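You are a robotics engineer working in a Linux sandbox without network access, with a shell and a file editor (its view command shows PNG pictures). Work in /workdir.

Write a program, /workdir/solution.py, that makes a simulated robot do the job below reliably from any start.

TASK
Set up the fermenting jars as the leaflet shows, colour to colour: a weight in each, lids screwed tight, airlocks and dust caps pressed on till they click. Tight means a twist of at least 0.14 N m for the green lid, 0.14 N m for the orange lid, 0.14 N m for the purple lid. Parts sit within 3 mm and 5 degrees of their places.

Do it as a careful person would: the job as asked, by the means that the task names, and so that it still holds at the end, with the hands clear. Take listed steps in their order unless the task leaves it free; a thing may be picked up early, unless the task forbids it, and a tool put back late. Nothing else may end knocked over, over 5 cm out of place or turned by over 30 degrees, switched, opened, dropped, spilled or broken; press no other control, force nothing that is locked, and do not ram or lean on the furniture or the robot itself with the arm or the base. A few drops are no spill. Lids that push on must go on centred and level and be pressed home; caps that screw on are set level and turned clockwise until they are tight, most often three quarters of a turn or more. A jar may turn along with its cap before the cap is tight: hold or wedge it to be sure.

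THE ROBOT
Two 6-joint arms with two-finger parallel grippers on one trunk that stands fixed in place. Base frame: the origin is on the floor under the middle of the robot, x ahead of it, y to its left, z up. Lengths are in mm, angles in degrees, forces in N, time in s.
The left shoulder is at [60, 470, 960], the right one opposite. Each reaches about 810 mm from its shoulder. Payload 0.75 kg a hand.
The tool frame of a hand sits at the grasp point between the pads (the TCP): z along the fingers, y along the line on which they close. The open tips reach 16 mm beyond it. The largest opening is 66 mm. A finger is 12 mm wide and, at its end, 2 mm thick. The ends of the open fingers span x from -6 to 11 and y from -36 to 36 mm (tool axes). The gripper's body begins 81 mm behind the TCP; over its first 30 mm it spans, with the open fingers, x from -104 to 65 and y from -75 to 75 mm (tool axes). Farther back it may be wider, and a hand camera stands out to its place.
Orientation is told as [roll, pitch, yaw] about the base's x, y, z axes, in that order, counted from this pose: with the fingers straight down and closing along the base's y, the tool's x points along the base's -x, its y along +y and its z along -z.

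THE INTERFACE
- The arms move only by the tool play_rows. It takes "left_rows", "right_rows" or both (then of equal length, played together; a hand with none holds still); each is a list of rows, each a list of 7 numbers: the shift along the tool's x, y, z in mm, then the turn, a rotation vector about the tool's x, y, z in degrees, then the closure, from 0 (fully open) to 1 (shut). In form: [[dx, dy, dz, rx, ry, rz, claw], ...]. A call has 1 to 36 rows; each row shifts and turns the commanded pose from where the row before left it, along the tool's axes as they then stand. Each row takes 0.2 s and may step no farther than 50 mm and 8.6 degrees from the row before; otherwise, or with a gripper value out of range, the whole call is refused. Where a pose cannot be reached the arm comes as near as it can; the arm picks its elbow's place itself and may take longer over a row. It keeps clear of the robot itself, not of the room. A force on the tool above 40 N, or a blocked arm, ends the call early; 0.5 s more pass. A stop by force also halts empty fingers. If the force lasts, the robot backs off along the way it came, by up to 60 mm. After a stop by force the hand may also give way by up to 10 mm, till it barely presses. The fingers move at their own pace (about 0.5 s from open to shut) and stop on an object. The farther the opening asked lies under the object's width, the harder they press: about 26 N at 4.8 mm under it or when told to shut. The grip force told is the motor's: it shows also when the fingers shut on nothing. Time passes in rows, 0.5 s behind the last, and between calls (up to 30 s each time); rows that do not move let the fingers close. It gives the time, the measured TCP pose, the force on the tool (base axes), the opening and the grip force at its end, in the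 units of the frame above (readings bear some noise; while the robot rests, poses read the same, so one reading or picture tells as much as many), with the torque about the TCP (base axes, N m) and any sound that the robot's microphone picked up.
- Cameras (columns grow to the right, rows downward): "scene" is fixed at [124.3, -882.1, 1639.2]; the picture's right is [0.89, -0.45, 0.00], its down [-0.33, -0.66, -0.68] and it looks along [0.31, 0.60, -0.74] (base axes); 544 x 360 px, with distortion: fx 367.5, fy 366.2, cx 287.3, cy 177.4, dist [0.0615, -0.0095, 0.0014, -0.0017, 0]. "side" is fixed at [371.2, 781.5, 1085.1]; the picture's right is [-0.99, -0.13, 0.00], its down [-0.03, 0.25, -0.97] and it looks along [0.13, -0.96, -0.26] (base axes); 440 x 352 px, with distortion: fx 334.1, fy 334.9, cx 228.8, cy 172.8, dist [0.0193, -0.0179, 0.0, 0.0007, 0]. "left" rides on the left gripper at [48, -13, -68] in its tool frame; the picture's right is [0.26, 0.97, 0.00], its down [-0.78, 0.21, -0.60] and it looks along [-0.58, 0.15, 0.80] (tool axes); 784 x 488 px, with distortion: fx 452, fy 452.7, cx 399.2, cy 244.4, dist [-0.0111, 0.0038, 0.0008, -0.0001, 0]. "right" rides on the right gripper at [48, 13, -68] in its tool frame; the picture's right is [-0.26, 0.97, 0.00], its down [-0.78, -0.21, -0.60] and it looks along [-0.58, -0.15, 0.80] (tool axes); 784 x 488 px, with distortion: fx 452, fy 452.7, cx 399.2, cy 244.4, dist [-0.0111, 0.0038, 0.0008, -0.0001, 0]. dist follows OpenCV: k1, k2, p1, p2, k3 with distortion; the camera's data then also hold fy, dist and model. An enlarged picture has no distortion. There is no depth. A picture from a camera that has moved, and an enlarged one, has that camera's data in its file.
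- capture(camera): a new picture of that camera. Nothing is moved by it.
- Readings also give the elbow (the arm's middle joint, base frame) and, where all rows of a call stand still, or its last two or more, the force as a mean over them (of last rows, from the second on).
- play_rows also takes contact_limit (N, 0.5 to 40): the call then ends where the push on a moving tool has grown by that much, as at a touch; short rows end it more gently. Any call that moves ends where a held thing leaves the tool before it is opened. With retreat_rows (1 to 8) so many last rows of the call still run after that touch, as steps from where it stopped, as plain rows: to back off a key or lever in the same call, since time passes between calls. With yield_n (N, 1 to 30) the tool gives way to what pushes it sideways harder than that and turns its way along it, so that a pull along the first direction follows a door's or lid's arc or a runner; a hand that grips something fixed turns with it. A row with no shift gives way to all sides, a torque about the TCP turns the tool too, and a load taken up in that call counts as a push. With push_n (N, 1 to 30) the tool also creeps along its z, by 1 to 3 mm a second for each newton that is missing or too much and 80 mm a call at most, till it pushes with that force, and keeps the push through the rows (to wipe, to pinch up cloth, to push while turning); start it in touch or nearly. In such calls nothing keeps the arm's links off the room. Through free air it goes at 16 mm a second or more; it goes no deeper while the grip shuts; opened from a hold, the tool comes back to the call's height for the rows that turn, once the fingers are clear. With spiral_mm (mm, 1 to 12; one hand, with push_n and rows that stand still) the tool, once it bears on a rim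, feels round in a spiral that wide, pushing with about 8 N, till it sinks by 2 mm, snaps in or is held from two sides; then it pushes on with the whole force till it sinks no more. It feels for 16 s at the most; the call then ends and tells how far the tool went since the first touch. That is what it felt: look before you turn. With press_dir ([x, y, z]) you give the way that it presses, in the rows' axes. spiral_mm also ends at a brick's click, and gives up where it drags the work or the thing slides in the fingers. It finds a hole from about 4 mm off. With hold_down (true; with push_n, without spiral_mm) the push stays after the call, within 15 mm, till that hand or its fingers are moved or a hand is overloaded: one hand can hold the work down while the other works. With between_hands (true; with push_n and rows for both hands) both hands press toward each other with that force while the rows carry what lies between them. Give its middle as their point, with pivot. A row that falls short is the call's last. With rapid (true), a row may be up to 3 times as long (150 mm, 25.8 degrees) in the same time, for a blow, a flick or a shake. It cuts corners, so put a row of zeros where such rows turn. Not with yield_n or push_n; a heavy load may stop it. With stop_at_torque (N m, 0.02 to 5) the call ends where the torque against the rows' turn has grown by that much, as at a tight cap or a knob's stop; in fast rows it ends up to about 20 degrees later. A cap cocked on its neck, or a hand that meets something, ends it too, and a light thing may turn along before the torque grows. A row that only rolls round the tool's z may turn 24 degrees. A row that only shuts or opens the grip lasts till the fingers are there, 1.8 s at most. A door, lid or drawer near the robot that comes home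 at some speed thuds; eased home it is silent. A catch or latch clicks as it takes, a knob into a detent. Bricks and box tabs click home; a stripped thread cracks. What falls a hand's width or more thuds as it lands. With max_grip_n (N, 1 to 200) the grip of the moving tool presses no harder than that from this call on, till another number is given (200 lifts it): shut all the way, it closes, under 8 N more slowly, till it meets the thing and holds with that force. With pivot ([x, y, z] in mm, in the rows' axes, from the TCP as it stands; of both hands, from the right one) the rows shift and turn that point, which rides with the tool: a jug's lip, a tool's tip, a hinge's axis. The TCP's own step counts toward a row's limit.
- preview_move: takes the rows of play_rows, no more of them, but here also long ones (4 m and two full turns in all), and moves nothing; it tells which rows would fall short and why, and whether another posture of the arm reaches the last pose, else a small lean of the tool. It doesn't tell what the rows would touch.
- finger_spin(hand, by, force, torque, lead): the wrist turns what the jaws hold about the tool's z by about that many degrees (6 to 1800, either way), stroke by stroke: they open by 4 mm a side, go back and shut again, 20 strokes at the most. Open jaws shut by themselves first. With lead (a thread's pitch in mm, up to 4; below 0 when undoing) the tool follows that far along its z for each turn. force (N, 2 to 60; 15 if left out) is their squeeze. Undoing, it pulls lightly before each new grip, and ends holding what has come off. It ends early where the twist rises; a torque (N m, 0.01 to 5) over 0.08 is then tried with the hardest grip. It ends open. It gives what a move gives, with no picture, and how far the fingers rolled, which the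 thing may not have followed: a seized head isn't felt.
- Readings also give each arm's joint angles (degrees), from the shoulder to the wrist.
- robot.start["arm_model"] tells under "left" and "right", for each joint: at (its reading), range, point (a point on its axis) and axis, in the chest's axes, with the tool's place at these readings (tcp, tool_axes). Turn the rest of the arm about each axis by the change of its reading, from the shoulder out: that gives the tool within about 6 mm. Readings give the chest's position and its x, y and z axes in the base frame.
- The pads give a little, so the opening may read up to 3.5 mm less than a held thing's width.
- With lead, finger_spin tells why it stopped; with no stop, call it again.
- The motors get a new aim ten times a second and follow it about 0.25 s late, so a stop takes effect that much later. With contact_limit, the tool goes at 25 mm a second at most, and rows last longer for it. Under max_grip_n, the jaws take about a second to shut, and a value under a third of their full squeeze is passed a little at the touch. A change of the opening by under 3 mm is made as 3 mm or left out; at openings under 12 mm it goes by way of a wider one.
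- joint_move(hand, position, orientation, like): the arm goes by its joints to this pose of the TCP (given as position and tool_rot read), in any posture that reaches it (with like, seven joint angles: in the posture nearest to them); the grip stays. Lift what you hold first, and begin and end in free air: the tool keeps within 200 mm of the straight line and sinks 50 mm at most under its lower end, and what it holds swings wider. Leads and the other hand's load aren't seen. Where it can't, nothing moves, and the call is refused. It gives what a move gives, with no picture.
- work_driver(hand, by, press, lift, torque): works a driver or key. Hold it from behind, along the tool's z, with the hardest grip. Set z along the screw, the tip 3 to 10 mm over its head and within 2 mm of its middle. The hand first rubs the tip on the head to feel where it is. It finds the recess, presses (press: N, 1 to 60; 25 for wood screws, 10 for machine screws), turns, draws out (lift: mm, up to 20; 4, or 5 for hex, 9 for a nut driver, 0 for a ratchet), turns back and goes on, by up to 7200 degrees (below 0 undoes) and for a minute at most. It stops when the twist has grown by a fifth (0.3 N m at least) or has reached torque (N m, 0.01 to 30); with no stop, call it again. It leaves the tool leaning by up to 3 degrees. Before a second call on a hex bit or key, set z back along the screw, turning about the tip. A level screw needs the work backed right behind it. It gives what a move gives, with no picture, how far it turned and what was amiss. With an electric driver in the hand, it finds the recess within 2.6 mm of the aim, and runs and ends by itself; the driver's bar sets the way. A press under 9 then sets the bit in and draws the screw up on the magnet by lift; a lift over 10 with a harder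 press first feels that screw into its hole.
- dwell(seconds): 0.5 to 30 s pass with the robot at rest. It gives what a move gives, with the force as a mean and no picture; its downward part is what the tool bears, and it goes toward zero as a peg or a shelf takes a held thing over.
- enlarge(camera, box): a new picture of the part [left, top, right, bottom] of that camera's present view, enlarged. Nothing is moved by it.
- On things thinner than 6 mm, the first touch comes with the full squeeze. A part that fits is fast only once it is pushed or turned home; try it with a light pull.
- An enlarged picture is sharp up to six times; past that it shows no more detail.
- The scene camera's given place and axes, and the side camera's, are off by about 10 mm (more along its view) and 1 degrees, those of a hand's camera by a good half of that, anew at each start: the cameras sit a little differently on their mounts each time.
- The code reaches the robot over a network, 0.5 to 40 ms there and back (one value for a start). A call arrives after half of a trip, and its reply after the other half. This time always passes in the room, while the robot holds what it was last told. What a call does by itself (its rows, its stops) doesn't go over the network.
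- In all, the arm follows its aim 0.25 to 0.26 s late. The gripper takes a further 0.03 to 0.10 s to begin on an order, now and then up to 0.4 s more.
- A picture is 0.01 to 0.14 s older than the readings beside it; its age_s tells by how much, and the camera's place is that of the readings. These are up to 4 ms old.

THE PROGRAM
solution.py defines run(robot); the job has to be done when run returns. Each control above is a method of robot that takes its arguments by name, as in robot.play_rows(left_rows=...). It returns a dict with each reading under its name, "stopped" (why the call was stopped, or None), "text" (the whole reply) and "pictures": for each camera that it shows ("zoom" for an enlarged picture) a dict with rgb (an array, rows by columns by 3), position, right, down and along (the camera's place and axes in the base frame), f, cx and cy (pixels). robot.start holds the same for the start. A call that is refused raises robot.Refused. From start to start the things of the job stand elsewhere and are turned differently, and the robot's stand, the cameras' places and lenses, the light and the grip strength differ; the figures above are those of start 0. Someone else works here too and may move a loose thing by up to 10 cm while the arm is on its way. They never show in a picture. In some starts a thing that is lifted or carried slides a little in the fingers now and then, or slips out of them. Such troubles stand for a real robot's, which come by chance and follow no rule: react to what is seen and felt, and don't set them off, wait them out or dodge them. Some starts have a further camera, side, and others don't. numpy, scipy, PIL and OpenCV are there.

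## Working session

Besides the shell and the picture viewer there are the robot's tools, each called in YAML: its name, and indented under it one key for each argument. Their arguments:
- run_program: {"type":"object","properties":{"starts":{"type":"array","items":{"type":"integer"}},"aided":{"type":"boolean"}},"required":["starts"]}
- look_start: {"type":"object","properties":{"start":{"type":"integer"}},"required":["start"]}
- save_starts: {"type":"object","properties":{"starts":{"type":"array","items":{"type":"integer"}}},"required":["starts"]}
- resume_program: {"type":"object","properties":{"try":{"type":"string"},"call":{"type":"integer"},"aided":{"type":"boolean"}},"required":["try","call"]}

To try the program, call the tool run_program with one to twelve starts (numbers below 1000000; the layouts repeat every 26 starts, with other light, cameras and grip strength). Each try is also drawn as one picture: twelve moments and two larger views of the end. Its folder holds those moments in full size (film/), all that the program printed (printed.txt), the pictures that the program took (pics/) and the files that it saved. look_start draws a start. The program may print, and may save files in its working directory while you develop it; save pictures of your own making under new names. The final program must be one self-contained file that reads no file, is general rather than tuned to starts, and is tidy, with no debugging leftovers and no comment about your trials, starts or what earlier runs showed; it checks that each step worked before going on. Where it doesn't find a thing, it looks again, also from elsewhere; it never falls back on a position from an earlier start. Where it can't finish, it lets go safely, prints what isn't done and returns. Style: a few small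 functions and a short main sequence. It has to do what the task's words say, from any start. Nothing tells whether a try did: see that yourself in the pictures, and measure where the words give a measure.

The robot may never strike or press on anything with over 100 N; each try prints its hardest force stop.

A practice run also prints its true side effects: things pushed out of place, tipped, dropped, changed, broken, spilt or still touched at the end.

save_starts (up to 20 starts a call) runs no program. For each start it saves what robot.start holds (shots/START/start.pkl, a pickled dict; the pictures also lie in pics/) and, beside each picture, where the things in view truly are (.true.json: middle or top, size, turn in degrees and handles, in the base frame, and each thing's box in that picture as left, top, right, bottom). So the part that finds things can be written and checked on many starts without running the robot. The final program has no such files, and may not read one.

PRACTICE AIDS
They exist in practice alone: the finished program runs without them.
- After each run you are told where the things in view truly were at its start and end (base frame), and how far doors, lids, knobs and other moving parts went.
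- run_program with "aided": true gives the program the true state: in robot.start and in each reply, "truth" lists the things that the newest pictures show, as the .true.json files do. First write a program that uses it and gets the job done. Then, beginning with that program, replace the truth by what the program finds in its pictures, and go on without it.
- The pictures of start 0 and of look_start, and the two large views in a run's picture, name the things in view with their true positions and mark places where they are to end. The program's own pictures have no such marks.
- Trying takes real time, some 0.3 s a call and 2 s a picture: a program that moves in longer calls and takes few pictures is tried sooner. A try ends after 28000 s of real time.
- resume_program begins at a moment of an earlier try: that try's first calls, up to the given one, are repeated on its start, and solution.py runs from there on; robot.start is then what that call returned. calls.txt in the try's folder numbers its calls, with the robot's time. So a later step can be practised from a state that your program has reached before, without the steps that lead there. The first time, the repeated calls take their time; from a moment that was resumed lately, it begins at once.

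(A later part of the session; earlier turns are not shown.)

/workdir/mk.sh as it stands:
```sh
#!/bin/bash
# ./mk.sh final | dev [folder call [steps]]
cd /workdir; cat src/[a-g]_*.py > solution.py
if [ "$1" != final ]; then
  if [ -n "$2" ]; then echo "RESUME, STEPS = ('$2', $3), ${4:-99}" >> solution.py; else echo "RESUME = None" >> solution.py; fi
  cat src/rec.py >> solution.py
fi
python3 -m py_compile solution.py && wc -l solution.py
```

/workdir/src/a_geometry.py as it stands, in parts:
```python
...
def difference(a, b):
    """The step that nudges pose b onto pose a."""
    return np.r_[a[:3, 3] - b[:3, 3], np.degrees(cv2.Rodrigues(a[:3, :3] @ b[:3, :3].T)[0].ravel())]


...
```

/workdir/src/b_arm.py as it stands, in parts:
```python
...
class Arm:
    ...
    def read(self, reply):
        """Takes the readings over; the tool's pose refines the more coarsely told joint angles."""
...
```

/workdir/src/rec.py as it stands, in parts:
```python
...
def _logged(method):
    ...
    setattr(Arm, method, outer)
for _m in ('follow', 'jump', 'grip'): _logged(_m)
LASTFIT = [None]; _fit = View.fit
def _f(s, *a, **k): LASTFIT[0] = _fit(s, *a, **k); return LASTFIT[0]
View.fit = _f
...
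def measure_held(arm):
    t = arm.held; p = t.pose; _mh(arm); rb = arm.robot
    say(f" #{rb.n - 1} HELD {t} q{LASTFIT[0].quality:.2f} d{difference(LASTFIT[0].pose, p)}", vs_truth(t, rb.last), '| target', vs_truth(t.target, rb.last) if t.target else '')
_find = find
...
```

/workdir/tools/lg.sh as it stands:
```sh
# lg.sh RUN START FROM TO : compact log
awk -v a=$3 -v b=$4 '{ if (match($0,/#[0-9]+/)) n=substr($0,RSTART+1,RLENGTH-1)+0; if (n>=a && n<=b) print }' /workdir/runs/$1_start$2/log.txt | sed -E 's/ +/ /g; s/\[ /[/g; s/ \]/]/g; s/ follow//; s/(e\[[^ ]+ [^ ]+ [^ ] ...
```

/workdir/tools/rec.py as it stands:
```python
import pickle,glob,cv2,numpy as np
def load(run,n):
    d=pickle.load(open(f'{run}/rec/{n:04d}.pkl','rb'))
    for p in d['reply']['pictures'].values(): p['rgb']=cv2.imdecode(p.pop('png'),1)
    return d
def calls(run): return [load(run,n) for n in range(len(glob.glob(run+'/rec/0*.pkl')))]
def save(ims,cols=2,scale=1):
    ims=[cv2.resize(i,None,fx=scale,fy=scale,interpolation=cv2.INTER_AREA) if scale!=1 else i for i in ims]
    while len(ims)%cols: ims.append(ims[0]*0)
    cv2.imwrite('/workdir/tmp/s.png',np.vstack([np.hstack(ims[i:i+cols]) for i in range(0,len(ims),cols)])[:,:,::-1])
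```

```bash
cd /workdir; python3 - <<'E'
s=open('src/rec.py').read()
s=s.replace("LASTFIT[0] = _fit(s, *a, **k); return LASTFIT[0]","LASTFIT[:] = [_fit(s, *a, **k), *LASTFIT[:2]]; return LASTFIT[0]")
s=s.replace("HELD {t} q{LASTFIT[0].quality:.2f} d{difference(LASTFIT[0].pose, p)}\"","HELD {t} q{'/'.join(f'{m.quality:.2f}' for m in LASTFIT[::-1])} d{difference(t.pose, p)}\"")
s=s.replace("for _m in ('follow', 'jump', 'grip'): _logged(_m)","for _m in ('follow', 'grip'): _logged(_m)")
open('src/rec.py','w').write(s)
E
cat tools/t2.py; cat tools/offl.py; ls runs | grep 018
```

```text
from offl import *
import cProfile,pstats
def make(): return [Thing(HOLDER,'orange')]+[Thing(k,c) for k in(LID,CAP,AIRLOCK,JAR) for c in COLOURS]+[Thing(WEIGHT,'white') for _ in COLOURS]
def gauge(P,Q):
    P=P[:,0]+1j*P[:,1]; Q=Q[:,0]+1j*Q[:,1]; r=np.vdot(P-P.mean(),Q-Q.mean()); r/=abs(r); t=Q.mean()-r*P.mean(); return upright([t.real,t.imag,0],np.angle(r,deg=True))
if __name__=='__main__':
  for run in sorted(glob.glob('/workdir/runs/018_*'))[int(sys.argv[1]):int(sys.argv[2])]:
    arms,views=replay(run); things=make(); t0=time.time()
    pr=cProfile.Profile(); 
    if len(sys.argv)>3: pr.enable()
    calibrate(arms,things,views); pr.disable(); t1=time.time()
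    T={(str(t),int(t.at[0]),int(t.at[1])):t for v in views for t in v.truth}.values()
    K=[t for t in things if t.local is not None]; M=[min((u for u in T if str(u)==str(t)),key=lambda u:norm(u.at-t.at)) for t in K]
    P=np.array([t.at for t in K]); Q=np.array([t.at for t in M]); ok=norm(P-Q)<30; G=gauge(P[ok],Q[ok]); S,n=sightings_of(K,views,K)
    print(run[-8:],f'{t1-t0:.0f}s missing',[str(t) for t in things if t.local is None],'gauge',G[:2,3],round(yaw_of(G),2),'sightings',len(S),n,'holder yaw err',round(yaw_of(G@K[0].pose)-yaw_of(M[0].pose),2))
    print('   ',*[f"{t.colour[0]}{t.kind.name[0]}:{e:.1f}/{sum(s[1] is t for s in S)}" for t,e in zip(K,norm(apply(G,P)-Q))])
    for a in arms: print('   ',a.errors)
    # truth-anchored calibration for comparison
    E0=[a.errors for a in arms]; pickle.dump(dict(errors=E0,mount=[a.mount for a in arms],G=G),open(run+'/cal.pkl','wb'))
    if len(sys.argv)>3: pstats.Stats(pr).sort_stats('cumtime').print_stats(18)
import sys,types,time; sys.path.insert(0,'/workdir/tools')
from rec import *
import os
SRC=os.environ.get('SRC','a_geometry b_arm c_things d_vision e_bench f_steps').split()
exec(compile(''.join(open(f'/workdir/src/{n}.py').read() for n in SRC),'solution','exec'))
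np.set_printoptions(precision=2,suppress=True,linewidth=220)
KINDS={'holder':HOLDER,'jar':JAR,'weight':WEIGHT,'lid':LID,'airlock':AIRLOCK,'cap':CAP}
def true_thing(t):
    n=t['name'].split(); col={'cabbage':'green','carrot':'orange','beetroot':'purple','pickle':'white','jar':'wood'}.get(n[0],n[0])
    return Thing(KINDS[n[-1]],col,None,upright([*t['centre'][:2],t['foot_top_z'][0]],t['yaw']))
def replay(run,upto=None):
    n=len(glob.glob(run+'/rec/0*.pkl')); rb=types.SimpleNamespace(start=load(run,0)['reply']); arms=[Arm(rb,'left'),Arm(rb,'right')]; views=[]
    for i in range(1,min(n,upto or n)):
        c=load(run,i); r=c['reply']
        if c['name']=='capture':
            rb.capture=lambda camera:r; v=View(arms[c['args']['camera']=='right']); v.truth=[true_thing(t) for t in r.get('truth',[])]; v.n=i; views.append(v)
        elif 'left_position' in r:
            for a in arms: a.read(r)
    return arms,views
def draw(im,view,thing,pose,others=(),col=(255,0,0)):
    E,_=view.visible(thing,pose,others)
    if len(E):
        for p in view.project(pose,E)[0]: cv2.circle(im,tuple(np.int32(p*16)),18,col,-1,cv2.LINE_AA,4)
def scene(run,n):
    """view, things and arms as they were at capture n (needs SRC with e_bench)"""
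    rb=types.SimpleNamespace(start=load(run,0)['reply']); b=Bench(rb); c=load(run,n); d=c['state']
    al=[b.holder]+b.parts+b.arms; ob=lambda i:None if i is None else al[i]
    for t,(l,on,done) in zip(al,d['things']): t.local,t.on,t.done=l,ob(on),done
    for a,v in zip(b.arms,d['arms']): vars(a).update(v); a.held=ob(v['held'])
    b.fixtures=[Block(*f) for f in d['fix']]; b.holder_place=d['place']
    arm=b.arms[c['args']['camera']=='right']; v=View(arm,c['reply']['pictures'][arm.side]['rgb']); v.raw=c['reply']['pictures'][arm.side]['rgb']; v.truth=c['reply'].get('truth'); v.G=d['G']
    return b,arm,v
def show_fit(v,thing,m,zoom=2,size=(392,244)):
    im=cv2.resize(v.raw,None,fx=zoom,fy=zoom,interpolation=cv2.INTER_CUBIC)
    if m.points is None: return cv2.resize(v.raw,size)
    P=v.pixels(inv(v.pose)@m.pose,m.points); bad=np.abs(v.misfit(inv(v.pose)@m.pose,m))>1.3
    for p,e,w,b in zip(P,m.pixels,m.weights,bad):
        cv2.circle(im,tuple(np.int32((p+.5)*zoom*16-8)),22,(255,0,0) if b else (0,0,255) if w<=.1 else (0,200,0),-1,cv2.LINE_AA,4)
    lo,hi=P.min(0),P.max(0); c=(lo+hi)/2*zoom; r=max((hi-lo)[0]/size[0],(hi-lo)[1]/size[1])*zoom*1.3
    im=cv2.warpAffine(im,np.array([[1/r,0,size[0]/2-c[0]/r],[0,1/r,size[1]/2-c[1]/r]]),size,flags=cv2.INTER_AREA)
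    cv2.putText(im,f'{thing.colour} {thing.kind.name} q{m.quality:.2f}',(5,14),0,0.45,(255,255,0),1); return im
018_start0
018_start10
018_start14
018_start31
018_start44
018_start59
```

```bash
cd /workdir/tools; sed -i 's/if str(u)==str(t))/if u.kind is t.kind and (u.colour==t.colour or t.kind is HOLDER))/; s/T={(str(t),int/T={(t.kind.name,t.colour,int/; s/\[str(t) for t in things if t.local is None\]/[(t.colour,t.kind.name) for t in things if t.local is None]/' t2.py; (python3 t2.py 0 3 > ../tmp/a.txt 2>&1 & python3 t2.py 3 6 > ../tmp/b.txt 2>&1; wait); cat ../tmp/a.txt ../tmp/b.txt | grep -v '^    \['; cd ..; ./mk.sh dev
```

```text
8_start0 46s missing [] gauge [-2.33 -0.18] 0.04 sightings 67 67 holder yaw err -0.42
    oh:0.5/6 gl:0.6/2 ol:0.8/3 pl:0.3/3 gd:0.3/3 od:0.3/4 pd:0.2/5 ga:1.0/3 oa:0.5/3 pa:0.7/2 gj:0.2/4 oj:0.5/3 pj:0.1/7 ww:1.0/6 ww:0.4/7 ww:0.9/6
_start10 109s missing [] gauge [-1.68  0.83] -0.32 sightings 58 62 holder yaw err 0.09
    oh:0.9/5 gl:0.5/4 ol:0.6/5 pl:0.7/4 gd:0.2/2 od:0.3/5 pd:0.2/4 ga:0.4/2 oa:0.3/2 pa:0.4/2 gj:0.6/4 oj:0.5/1 pj:0.6/5 ww:0.5/6 ww:0.3/3 ww:0.7/4
_start14 49s missing [] gauge [-1.9  -1.86] 0.56 sightings 72 73 holder yaw err -0.17
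    oh:0.2/6 gl:0.5/4 ol:0.7/6 pl:0.4/4 gd:0.5/3 od:0.7/6 pd:0.5/2 ga:0.8/3 oa:0.6/4 pa:0.5/3 gj:0.4/4 oj:0.7/2 pj:0.3/5 ww:0.7/7 ww:0.6/7 ww:0.4/6
_start31 55s missing [('purple', 'airlock')] gauge [-2.81 -0.36] 0.5 sightings 62 66 holder yaw err 0.8
    oh:1.9/7 gl:0.7/3 ol:0.1/3 pl:1.2/4 gd:0.7/2 od:0.7/4 pd:0.5/6 ga:0.4/3 oa:1.1/3 gj:0.3/4 oj:1.2/2 pj:0.8/7 ww:0.5/4 ww:0.8/5 ww:0.4/5
_start44 99s missing [] gauge [1.34 0.37] 0.03 sightings 67 68 holder yaw err 0.42
    oh:0.7/6 gl:0.2/5 ol:0.2/5 pl:1.2/2 gd:0.7/2 od:0.6/5 pd:0.3/4 ga:0.5/2 oa:0.8/3 pa:0.3/3 gj:0.5/5 oj:0.6/3 pj:0.1/6 ww:0.6/7 ww:0.8/4 ww:0.6/5
_start59 50s missing [] gauge [-0.55 -1.25] 0.62 sightings 67 67 holder yaw err 0.03
    oh:0.4/8 gl:0.5/3 ol:0.4/3 pl:0.4/4 gd:0.4/3 od:0.3/4 pd:0.2/6 ga:0.3/2 oa:0.9/1 pa:0.2/3 gj:0.5/4 oj:0.7/5 pj:0.6/7 ww:0.7/4 ww:0.4/4 ww:0.6/6
1450 solution.py
```

```bash
cd /workdir; ./mk.sh dev; ls runs | tail -3; cp solution.py bak/023.py
```

```text
1450 solution.py
021_start50
021_start6
022_start50
```

run_program:
  starts: [12,1,6,21,33,50,29,44]
  aided: true

```text
start 12: the program ran to its end; ended at 1506 s after 748 calls; force stops 0; side effects: none; picture: runs/023_start12/film.png
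truly, at the start (base frame, mm): jar holder middle [587.0, -74.0, 755.0], turned -89.0 degrees; cabbage jar middle [548.0, 317.0, 795.0], turned -97.0 degrees; pickle weight middle [474.0, 34.0, 753.0], turned -112.0 degrees; carrot jar middle [684.0, 148.0, 795.0], turned -73.0 degrees; pickle weight middle [467.0, -37.0, 753.0], turned -90.0 degrees; beetroot jar middle [563.0, 155.0, 795.0], turned -99.0 degrees; pickle weight middle [496.0, -106.0, 753.0], turned -105.0 degrees; green lid middle [484.0, -400.0, 754.0], turned -87.0 degrees; green airlock middle [739.0, -333.0, 782.0], turned -98.0 degrees; green dust cap middle [382.0, 179.0, 749.0], turned -117.0 degrees; orange lid middle [630.0, -310.0, 754.0], turned -71.0 degrees; orange airlock middle [730.0, -397.0, 782.0], turned -98.0 degrees; orange dust cap middle [489.0, 163.0, 749.0], turned -86.0 degrees; purple lid middle [523.0, -281.0, 754.0], turned -62.0 degrees; purple airlock middle [748.0, -268.0, 782.0], turned -98.0 degrees; purple dust cap middle [458.0, 222.0, 749.0], turned -76.0 degrees
truly, at the end (base frame, mm): jar holder middle [619.0, -62.0, 755.0], turned -84.0 degrees; cabbage jar middle [608.0, 33.0, 801.0], turned 105.0 degrees; pickle weight middle [628.0, -159.0, 841.0], turned 86.0 degrees; carrot jar middle [618.0, -63.0, 801.0], turned -161.0 degrees; pickle weight middle [619.0, -65.0, 841.0], turned 100.0 degrees; beetroot jar middle [628.0, -158.0, 801.0], turned -165.0 degrees; pickle weight middle [609.0, 32.0, 841.0], turned -148.0 degrees; green lid middle [608.0, 33.0, 857.0], turned 61.0 degrees; green airlock middle [608.0, 33.0, 893.0], turned -36.0 degrees; green dust cap middle [608.0, 33.0, 925.0], turned -83.0 degrees; orange lid middle [618.0, -63.0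, 857.0], turned 90.0 degrees; orange airlock middle [618.0, -63.0, 893.0], turned -59.0 degrees; orange dust cap middle [618.0, -63.0, 925.0], turned -105.0 degrees; purple lid middle [628.0, -158.0, 857.0], turned 106.0 degrees; purple airlock middle [628.0, -158.0, 893.0], turned -84.0 degrees; purple dust cap middle [628.0, -158.0, 925.0], turned -54.0 degrees
slide_back: the holder is nowhere to be seen
slide_back: the holder is not back in its place
slide_back: the holder is not back in its place
slide_back: the holder is not back in its place
Not done: holder back in its place

start 1: the program ran to its end; ended at 2122 s after 1001 calls; force stops 0; side effects: none; picture: runs/023_start1/film.png
truly, at the start (base frame, mm): jar holder middle [600.0, -42.0, 755.0], turned -104.0 degrees; cabbage jar middle [565.0, 274.0, 795.0], turned -106.0 degrees; pickle weight middle [441.0, 40.0, 753.0], turned -57.0 degrees; carrot jar middle [689.0, 214.0, 795.0], turned -75.0 degrees; pickle weight middle [440.0, -68.0, 753.0], turned -90.0 degrees; beetroot jar middle [540.0, 164.0, 795.0], turned -84.0 degrees; pickle weight middle [428.0, -139.0, 753.0], turned -97.0 degrees; green lid middle [461.0, -374.0, 754.0], turned -113.0 degrees; green airlock middle [691.0, -379.0, 782.0], turned -125.0 degrees; green dust cap middle [354.0, 280.0, 749.0], turned -67.0 degrees; orange lid middle [549.0, -294.0, 754.0], turned -93.0 degrees; orange airlock middle [654.0, -432.0, 782.0], turned -125.0 degrees; orange dust cap middle [434.0, 145.0, 749.0], turned -118.0 degrees; purple lid middle [414.0, -260.0, 754.0], turned -121.0 degrees; purple airlock middle [729.0, -326.0, 782.0], turned -125.0 degrees; purple dust cap middle [346.0, 130.0, 749.0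], turned -96.0 degrees
truly, at the end (base frame, mm): jar holder middle [446.0, -78.0, 755.0], turned -95.0 degrees; cabbage jar middle [453.0, 16.0, 801.0], turned 176.0 degrees; pickle weight middle [436.0, -172.0, 841.0], turned 172.0 degrees; carrot jar middle [446.0, -78.0, 801.0], turned 140.0 degrees; pickle weight middle [453.0, 15.0, 841.0], turned 147.0 degrees; beetroot jar middle [437.0, -172.0, 801.0], turned 93.0 degrees; pickle weight middle [443.0, -80.0, 841.0], turned 51.0 degrees; green lid middle [453.0, 16.0, 857.0], turned 58.0 degrees; green airlock middle [453.0, 16.0, 893.0], turned -119.0 degrees; green dust cap middle [453.0, 16.0, 925.0], turned -44.0 degrees; orange lid middle [446.0, -78.0, 857.0], turned 8.0 degrees; orange airlock middle [446.0, -78.0, 893.0], turned -81.0 degrees; orange dust cap middle [446.0, -78.0, 925.0], turned -151.0 degrees; purple lid middle [437.0, -172.0, 857.0], turned -48.0 degrees; purple airlock middle [437.0, -172.0, 893.0], turned -98.0 degrees; purple dust cap middle [437.0, -172.0, 925.0], turned -64.0 degrees
slide_back: the holder is nowhere to be seen
slide_back: the holder is nowhere to be seen
slide_back: the holder is nowhere to be seen
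slide_back: the holder is nowhere to be seen
Not done: holder back in its place

start 6: the program ran to its end; ended at 2197 s after 1033 calls; force stops 0; side effects: none; picture: runs/023_start6/film.png
truly, at the start (base frame, mm): jar holder middle [631.0, -133.0, 755.0], turned -75.0 degrees; cabbage jar middle [683.0, 229.0, 795.0], turned -107.0 degrees; pickle weight middle [476.0, -60.0, 753.0], turned -81.0 degrees; carrot jar middle [572.0, 193.0, 795.0], turned -74.0 degrees; pickle weight middle [466.0, -154.0, 753.0], turned -88.0 degrees; beetroot jar middle [669.0, 103.0, 795.0], turned -71.0 degrees; pickle weight middle [469.0, -261.0, 753.0], turned -88.0 degrees; green lid middle [384.0, -423.0, 754.0], turned -88.0 degrees; green airlock middle [762.0, -439.0, 782.0], turned -111.0 degrees; green dust cap middle [350.0, 170.0, 749.0], turned -71.0 degrees; orange lid middle [564.0, -375.0, 754.0], turned -110.0 degrees; orange airlock middle [739.0, -500.0, 782.0], turned -111.0 degrees; orange dust cap middle [364.0, 4.0, 749.0], turned -94.0 degrees; purple lid middle [348.0, -249.0, 754.0], turned -70.0 degrees; purple airlock middle [785.0, -378.0, 782.0], turned -111.0 degrees; purple dust cap middle [392.0, 73.0, 749.0], turned -120.0 degrees
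truly, at the end (base frame, mm): jar holder middle [523.0, -68.0, 755.0], turned -78.0 degrees; cabbage jar middle [503.0, 25.0, 801.0], turned 155.0 degrees; pickle weight middle [542.0, -161.0, 841.0], turned -120.0 degrees; carrot jar middle [522.0, -67.0, 801.0], turned -163.0 degrees; pickle weight middle [520.0, -67.0, 841.0], turned -170.0 degrees; beetroot jar middle [542.0, -161.0, 801.0], turned -144.0 degrees; pickle weight middle [501.0, 23.0, 841.0], turned -102.0 degrees; green lid middle [503.0, 25.0, 857.0], turned 98.0 degrees; green airlock middle [503.0, 25.0, 893.0], turned -44.0 degrees; green dust cap middle [503.0, 25.0, 925.0], turned -29.0 degrees; orange lid middle [522.0, -67.0, 857.0], turned 34.0 degrees; orange airlock middle [522.0, -67.0, 893.0], turned -46.0 degrees; orange dust cap middle [522.0, -67.0, 925.0], turned -26.0 degrees; purple lid middle [542.0, -161.0, 857.0], turned 99.0 degrees; purple airlock middle [542.0, -161.0, 893.0], turned -81.0 degrees; purple dust cap middle [542.0, -161.0, 925.0], turned -64.0 degrees
slide_back: the holder is nowhere to be seen
slide_back: the holder is nowhere to be seen
slide_back: the holder is nowhere to be seen
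slide_back: the holder is nowhere to be seen
Not done: holder back in its place

start 21: the program ran to its end; ended at 2050 s after 959 calls; force stops 0; side effects: none; picture: runs/023_start21/film.png
truly, at the start (base frame, mm): jar holder middle [600.0, -125.0, 755.0], turned -99.0 degrees; cabbage jar middle [565.0, 181.0, 795.0], turned -67.0 degrees; pickle weight middle [468.0, -42.0, 753.0], turned -75.0 degrees; carrot jar middle [677.0, 172.0, 795.0], turned -82.0 degrees; pickle weight middle [460.0, -117.0, 753.0], turned -71.0 degrees; beetroot jar middle [602.0, 77.0, 795.0], turned -88.0 degrees; pickle weight middle [462.0, -229.0, 753.0], turned -83.0 degrees; green lid middle [573.0, -513.0, 754.0], turned -72.0 degrees; green airlock middle [741.0, -347.0, 782.0], turned -88.0 degrees; green dust cap middle [463.0, 243.0, 749.0], turned -99.0 degrees; orange lid middle [575.0, -385.0, 754.0], turned -75.0 degrees; orange airlock middle [743.0, -412.0, 782.0], turned -88.0 degrees; orange dust cap middle [380.0, -57.0, 749.0], turned -65.0 degrees; purple lid middle [413.0, -364.0, 754.0], turned -56.0 degrees; purple airlock middle [739.0, -282.0, 782.0], turned -88.0 degrees; purple dust cap middle [383.0, 60.0, 749.0], turned -63.0 degrees
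truly, at the end (base frame, mm): jar holder middle [450.0, -77.0, 755.0], turned -93.0 degrees; cabbage jar middle [455.0, 18.0, 801.0], turned -154.0 degrees; pickle weight middle [445.0, -173.0, 841.0], turned 148.0 degrees; carrot jar middle [450.0, -77.0, 801.0], turned -160.0 degrees; pickle weight middle [449.0, -79.0, 841.0], turned 114.0 degrees; beetroot jar middle [445.0, -173.0, 801.0], turned 169.0 degrees; pickle weight middle [453.0, 17.0, 841.0], turned -97.0 degrees; green lid middle [455.0, 18.0, 857.0], turned 105.0 degrees; green airlock middle [455.0, 18.0, 893.0], turned -43.0 degrees; green dust cap middle [455.0, 18.0, 925.0], turned -166.0 degrees; orange lid middle [450.0, -77.0, 857.0], turned 85.0 degrees; orange airlock middle [450.0, -77.0, 893.0], turned -44.0 degrees; orange dust cap middle [450.0, -77.0, 925.0], turned -19.0 degrees; purple lid middle [445.0, -173.0, 857.0], turned 119.0 degrees; purple airlock middle [445.0, -173.0, 893.0], turned -84.0 degrees; purple dust cap middle [445.0, -173.0, 925.0], turned -37.0 degrees
slide_back: the holder is nowhere to be seen
slide_back: the holder is nowhere to be seen
slide_back: the holder is nowhere to be seen
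slide_back: the holder is nowhere to be seen
Not done: holder back in its place

start 33: the program ran to its end; ended at 2291 s after 1060 calls; force stops 0; side effects: none; picture: runs/023_start33/film.png
truly, at the start (base frame, mm): jar holder middle [570.0, -121.0, 755.0], turned -96.0 degrees; cabbage jar middle [583.0, 239.0, 795.0], turned -97.0 degrees; pickle weight middle [445.0, -23.0, 753.0], turned -122.0 degrees; carrot jar middle [603.0, 157.0, 795.0], turned -87.0 degrees; pickle weight middle [421.0, -137.0, 753.0], turned -104.0 degrees; beetroot jar middle [563.0, 78.0, 795.0], turned -90.0 degrees; pickle weight middle [446.0, -244.0, 753.0], turned -61.0 degrees; green lid middle [401.0, -453.0, 754.0], turned -83.0 degrees; green airlock middle [773.0, -323.0, 782.0], turned -73.0 degrees; green dust cap middle [403.0, 201.0, 749.0], turned -79.0 degrees; orange lid middle [630.0, -355.0, 754.0], turned -94.0 degrees; orange airlock middle [792.0, -385.0, 782.0], turned -73.0 degrees; orange dust cap middle [379.0, -14.0, 749.0], turned -94.0 degrees; purple lid middle [405.0, -352.0, 754.0], turned -67.0 degrees; purple airlock middle [754.0, -261.0, 782.0], turned -73.0 degrees; purple dust cap middle [432.0, 110.0, 749.0], turned -71.0 degrees
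truly, at the end (base frame, mm): jar holder middle [564.0, -80.0, 755.0], turned -95.0 degrees; cabbage jar middle [571.0, 15.0, 801.0], turned 128.0 degrees; pickle weight middle [555.0, -173.0, 841.0], turned 28.0 degrees; carrot jar middle [563.0, -79.0, 801.0], turned 140.0 degrees; pickle weight middle [564.0, -80.0, 841.0], turned 111.0 degrees; beetroot jar middle [555.0, -174.0, 801.0], turned 148.0 degrees; pickle weight middle [569.0, 17.0, 841.0], turned 157.0 degrees; green lid middle [571.0, 15.0, 857.0], turned 40.0 degrees; green airlock middle [571.0, 15.0, 893.0], turned -72.0 degrees; green dust cap middle [571.0, 15.0, 925.0], turned -83.0 degrees; orange lid middle [563.0, -79.0, 857.0], turned 92.0 degrees; orange airlock middle [563.0, -79.0, 893.0], turned -61.0 degrees; orange dust cap middle [563.0, -79.0, 925.0], turned -43.0 degrees; purple lid middle [555.0, -174.0, 857.0], turned 73.0 degrees; purple airlock middle [555.0, -174.0, 893.0], turned -81.0 degrees; purple dust cap middle [555.0, -174.0, 925.0], turned -24.0 degrees
clear_work_place: the right arm can't take a straight way
slide_back: the holder is nowhere to be seen
slide_back: the holder is nowhere to be seen
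slide_back: the holder is nowhere to be seen
slide_back: the holder is nowhere to be seen
Not done: holder back in its place

start 50: the program ran to its end; ended at 2209 s after 1021 calls; force stops 0; side effects: none; picture: runs/023_start50/film.png
truly, at the start (base frame, mm): jar holder middle [561.0, -150.0, 755.0], turned -88.0 degrees; cabbage jar middle [585.0, 229.0, 795.0], turned -117.0 degrees; pickle weight middle [441.0, -80.0, 753.0], turned -91.0 degrees; carrot jar middle [690.0, 146.0, 795.0], turned -83.0 degrees; pickle weight middle [433.0, -155.0, 753.0], turned -74.0 degrees; beetroot jar middle [600.0, 105.0, 795.0], turned -64.0 degrees; pickle weight middle [465.0, -283.0, 753.0], turned -89.0 degrees; green lid middle [446.0, -487.0, 754.0], turned -91.0 degrees; green airlock middle [703.0, -324.0, 782.0], turned -62.0 degrees; green dust cap middle [379.0, 122.0, 749.0], turned -79.0 degrees; orange lid middle [568.0, -408.0, 754.0], turned -67.0 degrees; orange airlock middle [734.0, -381.0, 782.0], turned -62.0 degrees; orange dust cap middle [455.0, 38.0, 749.0], turned -95.0 degrees; purple lid middle [468.0, -402.0, 754.0], turned -89.0 degrees; purple airlock middle [672.0, -267.0, 782.0], turned -62.0 degrees; purple dust cap middle [341.0, -1.0, 749.0], turned -68.0 degrees
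truly, at the end (base frame, mm): jar holder middle [531.0, -72.0, 755.0], turned -80.0 degrees; cabbage jar middle [514.0, 21.0, 801.0], turned 164.0 degrees; pickle weight middle [530.0, -73.0, 841.0], turned 155.0 degrees; carrot jar middle [530.0, -72.0, 801.0], turned 174.0 degrees; pickle weight middle [546.0, -167.0, 841.0], turned 119.0 degrees; beetroot jar middle [546.0, -165.0, 801.0], turned -165.0 degrees; pickle weight middle [512.0, 20.0, 841.0], turned -105.0 degrees; green lid middle [514.0, 21.0, 857.0], turned 41.0 degrees; green airlock middle [514.0, 21.0, 893.0], turned -16.0 degrees; green dust cap middle [514.0, 21.0, 925.0], turned -46.0 degrees; orange lid middle [530.0, -72.0, 857.0], turned 139.0 degrees; orange airlock middle [530.0, -72.0, 893.0], turned -7.0 degrees; orange dust cap middle [530.0, -72.0, 925.0], turned -47.0 degrees; purple lid middle [546.0, -165.0, 857.0], turned 80.0 degrees; purple airlock middle [546.0, -165.0, 893.0], turned -25.0 degrees; purple dust cap middle [546.0, -165.0, 925.0], turned 8.0 degrees
fit_one: the fingers are held up on their way to the green lid
slide_back: the holder is nowhere to be seen
slide_back: the holder is nowhere to be seen
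slide_back: the holder is nowhere to be seen
slide_back: the holder is nowhere to be seen
Not done: holder back in its place

start 29: the program ran to its end; ended at 2523 s after 1173 calls; force stops 0; side effects: none; picture: runs/023_start29/film.png
truly, at the start (base frame, mm): jar holder middle [613.0, -135.0, 755.0], turned -80.0 degrees; cabbage jar middle [549.0, 200.0, 795.0], turned -75.0 degrees; pickle weight middle [468.0, -49.0, 753.0], turned -99.0 degrees; carrot jar middle [681.0, 176.0, 795.0], turned -97.0 degrees; pickle weight middle [436.0, -133.0, 753.0], turned -83.0 degrees; beetroot jar middle [568.0, 106.0, 795.0], turned -97.0 degrees; pickle weight middle [428.0, -234.0, 753.0], turned -85.0 degrees; green lid middle [491.0, -505.0, 754.0], turned -96.0 degrees; green airlock middle [714.0, -404.0, 782.0], turned -112.0 degrees; green dust cap middle [402.0, 164.0, 749.0], turned -65.0 degrees; orange lid middle [603.0, -396.0, 754.0], turned -91.0 degrees; orange airlock middle [690.0, -464.0, 782.0], turned -112.0 degrees; orange dust cap middle [426.0, 48.0, 749.0], turned -109.0 degrees; purple lid middle [434.0, -313.0, 754.0], turned -97.0 degrees; purple airlock middle [738.0, -343.0, 782.0], turned -112.0 degrees; purple dust cap middle [483.0, 126.0, 749.0], turned -89.0 degrees
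truly, at the end (base frame, mm): jar holder middle [589.0, -49.0, 755.0], turned -71.0 degrees; cabbage jar middle [557.0, 41.0, 801.0], turned -126.0 degrees; pickle weight middle [619.0, -141.0, 841.0], turned 148.0 degrees; carrot jar middle [589.0, -50.0, 801.0], turned -141.0 degrees; pickle weight middle [588.0, -51.0, 841.0], turned 133.0 degrees; beetroot jar middle [620.0, -141.0, 801.0], turned 175.0 degrees; pickle weight middle [556.0, 38.0, 841.0], turned -67.0 degrees; green lid middle [557.0, 41.0, 857.0], turned 108.0 degrees; green airlock middle [557.0, 41.0, 893.0], turned -20.0 degrees; green dust cap middle [557.0, 41.0, 925.0], turned -28.0 degrees; orange lid middle [589.0, -50.0, 857.0], turned 98.0 degrees; orange airlock middle [589.0, -50.0, 893.0], turned -41.0 degrees; orange dust cap middle [589.0, -50.0, 925.0], turned -41.0 degrees; purple lid middle [620.0, -141.0, 857.0], turned 93.0 degrees; purple airlock middle [620.0, -141.0, 893.0], turned -56.0 degrees; purple dust cap middle [620.0, -141.0, 925.0], turned -26.0 degrees
fit_one: the left arm was stopped: stopped in row 7 (left hand): the held thing left the tool; the commanded pose is now the measured one
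slide_back: the holder is nowhere to be seen
slide_back: the holder is not back in its place
slide_back: the holder is not back in its place
slide_back: the holder is not back in its place
Not done: holder back in its place

start 44: the program ran to its end; ended at 734 s after 439 calls; force stops 0; side effects: none; picture: runs/023_start44/film.png
truly, at the start (base frame, mm): jar holder middle [622.0, -60.0, 755.0], turned -110.0 degrees; cabbage jar middle [555.0, 329.0, 795.0], turned -74.0 degrees; pickle weight middle [465.0, 37.0, 753.0], turned -67.0 degrees; carrot jar middle [687.0, 194.0, 795.0], turned -91.0 degrees; pickle weight middle [446.0, -56.0, 753.0], turned -109.0 degrees; beetroot jar middle [533.0, 172.0, 795.0], turned -84.0 degrees; pickle weight middle [419.0, -138.0, 753.0], turned -84.0 degrees; green lid middle [547.0, -361.0, 754.0], turned -110.0 degrees; green airlock middle [700.0, -353.0, 782.0], turned -102.0 degrees; green dust cap middle [348.0, 194.0, 749.0], turned -86.0 degrees; orange lid middle [589.0, -270.0, 754.0], turned -90.0 degrees; orange airlock middle [686.0, -417.0, 782.0], turned -102.0 degrees; orange dust cap middle [461.0, 124.0, 749.0], turned -89.0 degrees; purple lid middle [369.0, -214.0, 754.0], turned -100.0 degrees; purple airlock middle [714.0, -289.0, 782.0], turned -102.0 degrees; purple dust cap middle [459.0, 265.0, 749.0], turned -100.0 degrees
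truly, at the end (base frame, mm): jar holder middle [372.0, -75.0, 755.0], turned -90.0 degrees; cabbage jar middle [555.0, 329.0, 795.0], turned -74.0 degrees; pickle weight middle [464.0, -209.0, 753.0], turned -85.0 degrees; carrot jar middle [609.0, 168.0, 770.0], turned -71.0 degrees; pickle weight middle [464.0, -48.0, 753.0], turned -110.0 degrees; beetroot jar middle [372.0, -171.0, 801.0], turned -86.0 degrees; pickle weight middle [463.0, -128.0, 753.0], turned -86.0 degrees; green lid middle [547.0, -361.0, 754.0], turned -110.0 degrees; green airlock middle [700.0, -353.0, 782.0], turned -102.0 degrees; green dust cap middle [348.0, 194.0, 749.0], turned -86.0 degrees; orange lid middle [589.0, -270.0, 754.0], turned -90.0 degrees; orange airlock middle [686.0, -417.0, 782.0], turned -102.0 degrees; orange dust cap middle [461.0, 124.0, 749.0], turned -89.0 degrees; purple lid middle [363.0, -289.0, 754.0], turned -108.0 degrees; purple airlock middle [714.0, -289.0, 782.0], turned -102.0 degrees; purple dust cap middle [459.0, 265.0, 749.0], turned -100.0 degrees
fit_one: the left arm was stopped: stopped in row 4 (left hand): the held thing left the tool; the commanded pose is now the measured one
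fit_one: the orange jar is nowhere to be seen
fit_one: the orange jar is nowhere to be seen
fit_one: the orange jar is nowhere to be seen
Not done: orange jar, green jar, weight for the green jar, weight for the orange jar, weight for the purple jar, green lid, orange lid, purple lid, green airlock, orange airlock, purple airlock, purple dust cap, orange dust cap, green dust cap, holder back in its place
```

```bash
cd /workdir
for s in 44 29; do n=$(grep -n 'left the tool' runs/023_start$s/log.txt | head -1 | cut -d: -f1); sed -n "$((n-7)),$((n+14))p" runs/023_start$s/log.txt | sed -E 's/ +/ /g; s/\[ /[/g; s/ \]/]/g; s/ follow//' | cut -c1-260; echo; done
```

```text
 #164 SEE holder q1.00 at[371.2 -75.8 740.7] d[0.1 1.7 0.3] ERR[0.4 -0.9 0.7] tilt0 yaw-0.7 
 #165 303s l p[598.8 232.1 894.6] e[0.3 0.6 -0.3 -0.1 -0.1 -0.3] n15 F0 Mz0.06 g66.0 
 #167 SEE orange jar q1.00 at[685.8 193.2 739.4] d[0.4 0.2 -0.4] ERR[-0.4 -0.3 -0.6] tilt0 
 #168 306s l p[645.8 211.9 879.9] e[-0.4 0.8 0.3 0.1 0.2 0.1] n5 F1 Mz-0.02 g66.0 
 #170 310s l p[680.7 195.9 826.3] e[-0.1 0.2 0.7 0.1 0.2 -0.1] n12 F1 Mz0.05 g66.0 
 #171 312s l grip p[681.8 195.7 826.6] F2 Mz-0.07 g59.2 
 #172 314s l p[681.7 195.6 869.7] e[1. -0.1 4.1 -0. -0.2 0.1] n7 F-8 Mz-0.12 g59.2 
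 #173 316s l p[678.9 188.4 905.6] e[310.6 259.2 30.7 -1. -1.1 35.9] n17 F-1 Mz-0.11 g0.0 stopped in row 4 (left hand): the held thing left the tool; the commanded pose is now the measured one ['stopped in row 4 (left hand): the held thing left the tool; the co
!! fit_one: the left arm was stopped: stopped in row 4 (left hand): the held thing left the tool; the commanded pose is now the measured one
 #174 318s l p[680.8 190.6 964.5] e[1.9 2.3 -1.1 -0. 0.2 0.3] n5 F-5 Mz-0.03 g66.0 
 #176 323s l p[324.4 6. 863.5] e[0.3 -0.7 0.7 -0.2 -0.1 0.1] n18 F-3 Mz-0.02 g66.0 
 #178 SEE holder q1.00 at[370.9 -75.8 740.4] d[-0.3 0. -0.3] ERR[0.2 -0.9 0.4] tilt0 yaw-0.6 
 #179 328s l p[599. 225.7 895.4] e[0.4 0.8 0.3 0.1 -0.1 -0.4] n15 F0 Mz-0.08 g66.0 
 #181 SEE orange jar q0.09 at[685.1 185.6 740.] d[0. 0. 0.] ERR[76.9 18. 25.] tilt90 NOT SEEN
 FIND orange jar in 1: no
 #182 334s l p[632.9 208.8 923.] e[0.4 -0.7 0.9 -0.1 -0.1 0.1] n15 F0 Mz-0.04 g66.0 
 #184 SEE orange jar q0.03 at[685.1 185.6 740.] d[0. 0. 0.] ERR[76.9 18. 25.] tilt90 NOT SEEN
 FIND orange jar in 1: no
 #185 339s l p[606.3 221. 903.1] e[-0. -0.5 -0. 0.1 0.1 -0.1] n14 F-1 Mz-0.03 g66.0 
 #187 SEE orange jar q0.06 at[685.1 185.6 740.] d[0. 0. 0.] ERR[76.9 18. 25.] tilt90 NOT SEEN
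 FIND orange jar in 1: no
 #188 342s l p[545.8 248.9 968.7] e[1. -0.5 0.9 -0.2 -0.4 -0.1] n7 F-3 Mz0.0 g66.0 

 #147 280s l p[324.6 6.8 860.5] e[0.5 0.1 -0.8 0.3 0. -0.3] n14 F-3 Mz0.0 g66.0 
 #149 SEE holder q0.98 at[371.5 -73.3 738.8] d[0.3 2.5 -0.3] ERR[1.7 1.1 -1.2] tilt0 yaw0.2 
 #150 286s l p[607. 242.7 895.9] e[-0.1 -0.7 0.9 0.1 0.1 -0.] n19 F0 Mz0.14 g66.0 
 #152 SEE orange jar q0.97 at[674.1 175.8 740.6] d[0.6 0.4 0.8] ERR[0.7 0.7 0.6] tilt0 
 #153 289s l p[644.2 206.6 879.7] e[0.3 -0.5 -1.1 0.3 -0.1 0.] n5 F0 Mz-0.01 g66.0 
 #155 293s l p[671.2 180.6 827.8] e[1. 0.6 1. 0.1 0. 0.] n12 F2 Mz-0.06 g66.0 
 #156 294s l grip p[671.5 179.9 828.] F2 Mz0.01 g59.3 
 #157 296s l p[675.5 177.7 882.7] e[5.3 -2.3 15.9 -0.6 -2. 0.1] n7 F2 Mz0.04 g0.0 stopped in row 7 (left hand): the held thing left the tool; the commanded pose is now the measured one ['stopped in row 7 (left hand): the held thing left the tool; the commanded
!! fit_one: the left arm was stopped: stopped in row 7 (left hand): the held thing left the tool; the commanded pose is now the measured one
 #158 299s l p[674.8 177.6 937.] e[-0.7 -0.1 -5.7 0.2 0.4 -0.2] n5 F-3 Mz-0.01 g66.0 
 #160 304s l p[324.8 9.3 861.1] e[0.6 0.1 0.2 -0.1 0.3 0.3] n18 F-3 Mz-0.01 g66.0 
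 #162 SEE holder q0.98 at[371.5 -73.3 738.8] d[0. 0. 0.] ERR[1.7 1.1 -1.2] tilt0 yaw0.2 
 #163 310s l p[616. 240.8 895.9] e[0.7 -0.1 0.7 0.3 -0.2 -0.5] n19 F0 Mz-0.04 g66.0 
 #165 SEE orange jar q1.00 at[673.7 173.3 740.9] d[-8.2 0.2 0.9] ERR[0.3 0.1 0.9] tilt0 
 #166 312s l p[606.7 242. 894.7] e[-0.7 0.6 -1.3 0.2 -0. 0.2] n1 F-2 Mz0.01 g66.0 
 #168 SEE orange jar q1.00 at[673.3 173.6 741.1] d[-0.3 0.4 0.3] ERR[-0.1 0.5 1.1] tilt0 
 #169 315s l p[643.4 203.8 881.2] e[0.4 -1.1 -0.1 0.3 0. 0.1] n5 F0 Mz-0.01 g66.0 
 #171 319s l p[669.3 177.9 828.3] e[0. 0.2 1. 0.1 -0.1 0.] n12 F3 Mz-0.04 g66.0 
 #172 321s l grip p[669.6 177.8 828.4] F2 Mz-0.03 g59.0 
 #173 323s l p[669.8 178.2 867.9] e[0.5 0.4 0.6 0.3 -0.3 -0.1] n7 F-8 Mz0.01 g59.0 
 #174 328s l p[369.4 -65.9 870.7] e[0.7 2.4 -2.2 0.1 -0.2 0.2] n18 F0 Mz-0.07 g58.8 
 #176 HELD orange jar q0.88/0.92/0.33 d[0.8 -1. -2. -0.1 -0.3 0.] ERR[1.2 0.9 -0.2] tilt0 | target ERR[1.7 1.1 -1.2] tilt0 yaw0.2
```

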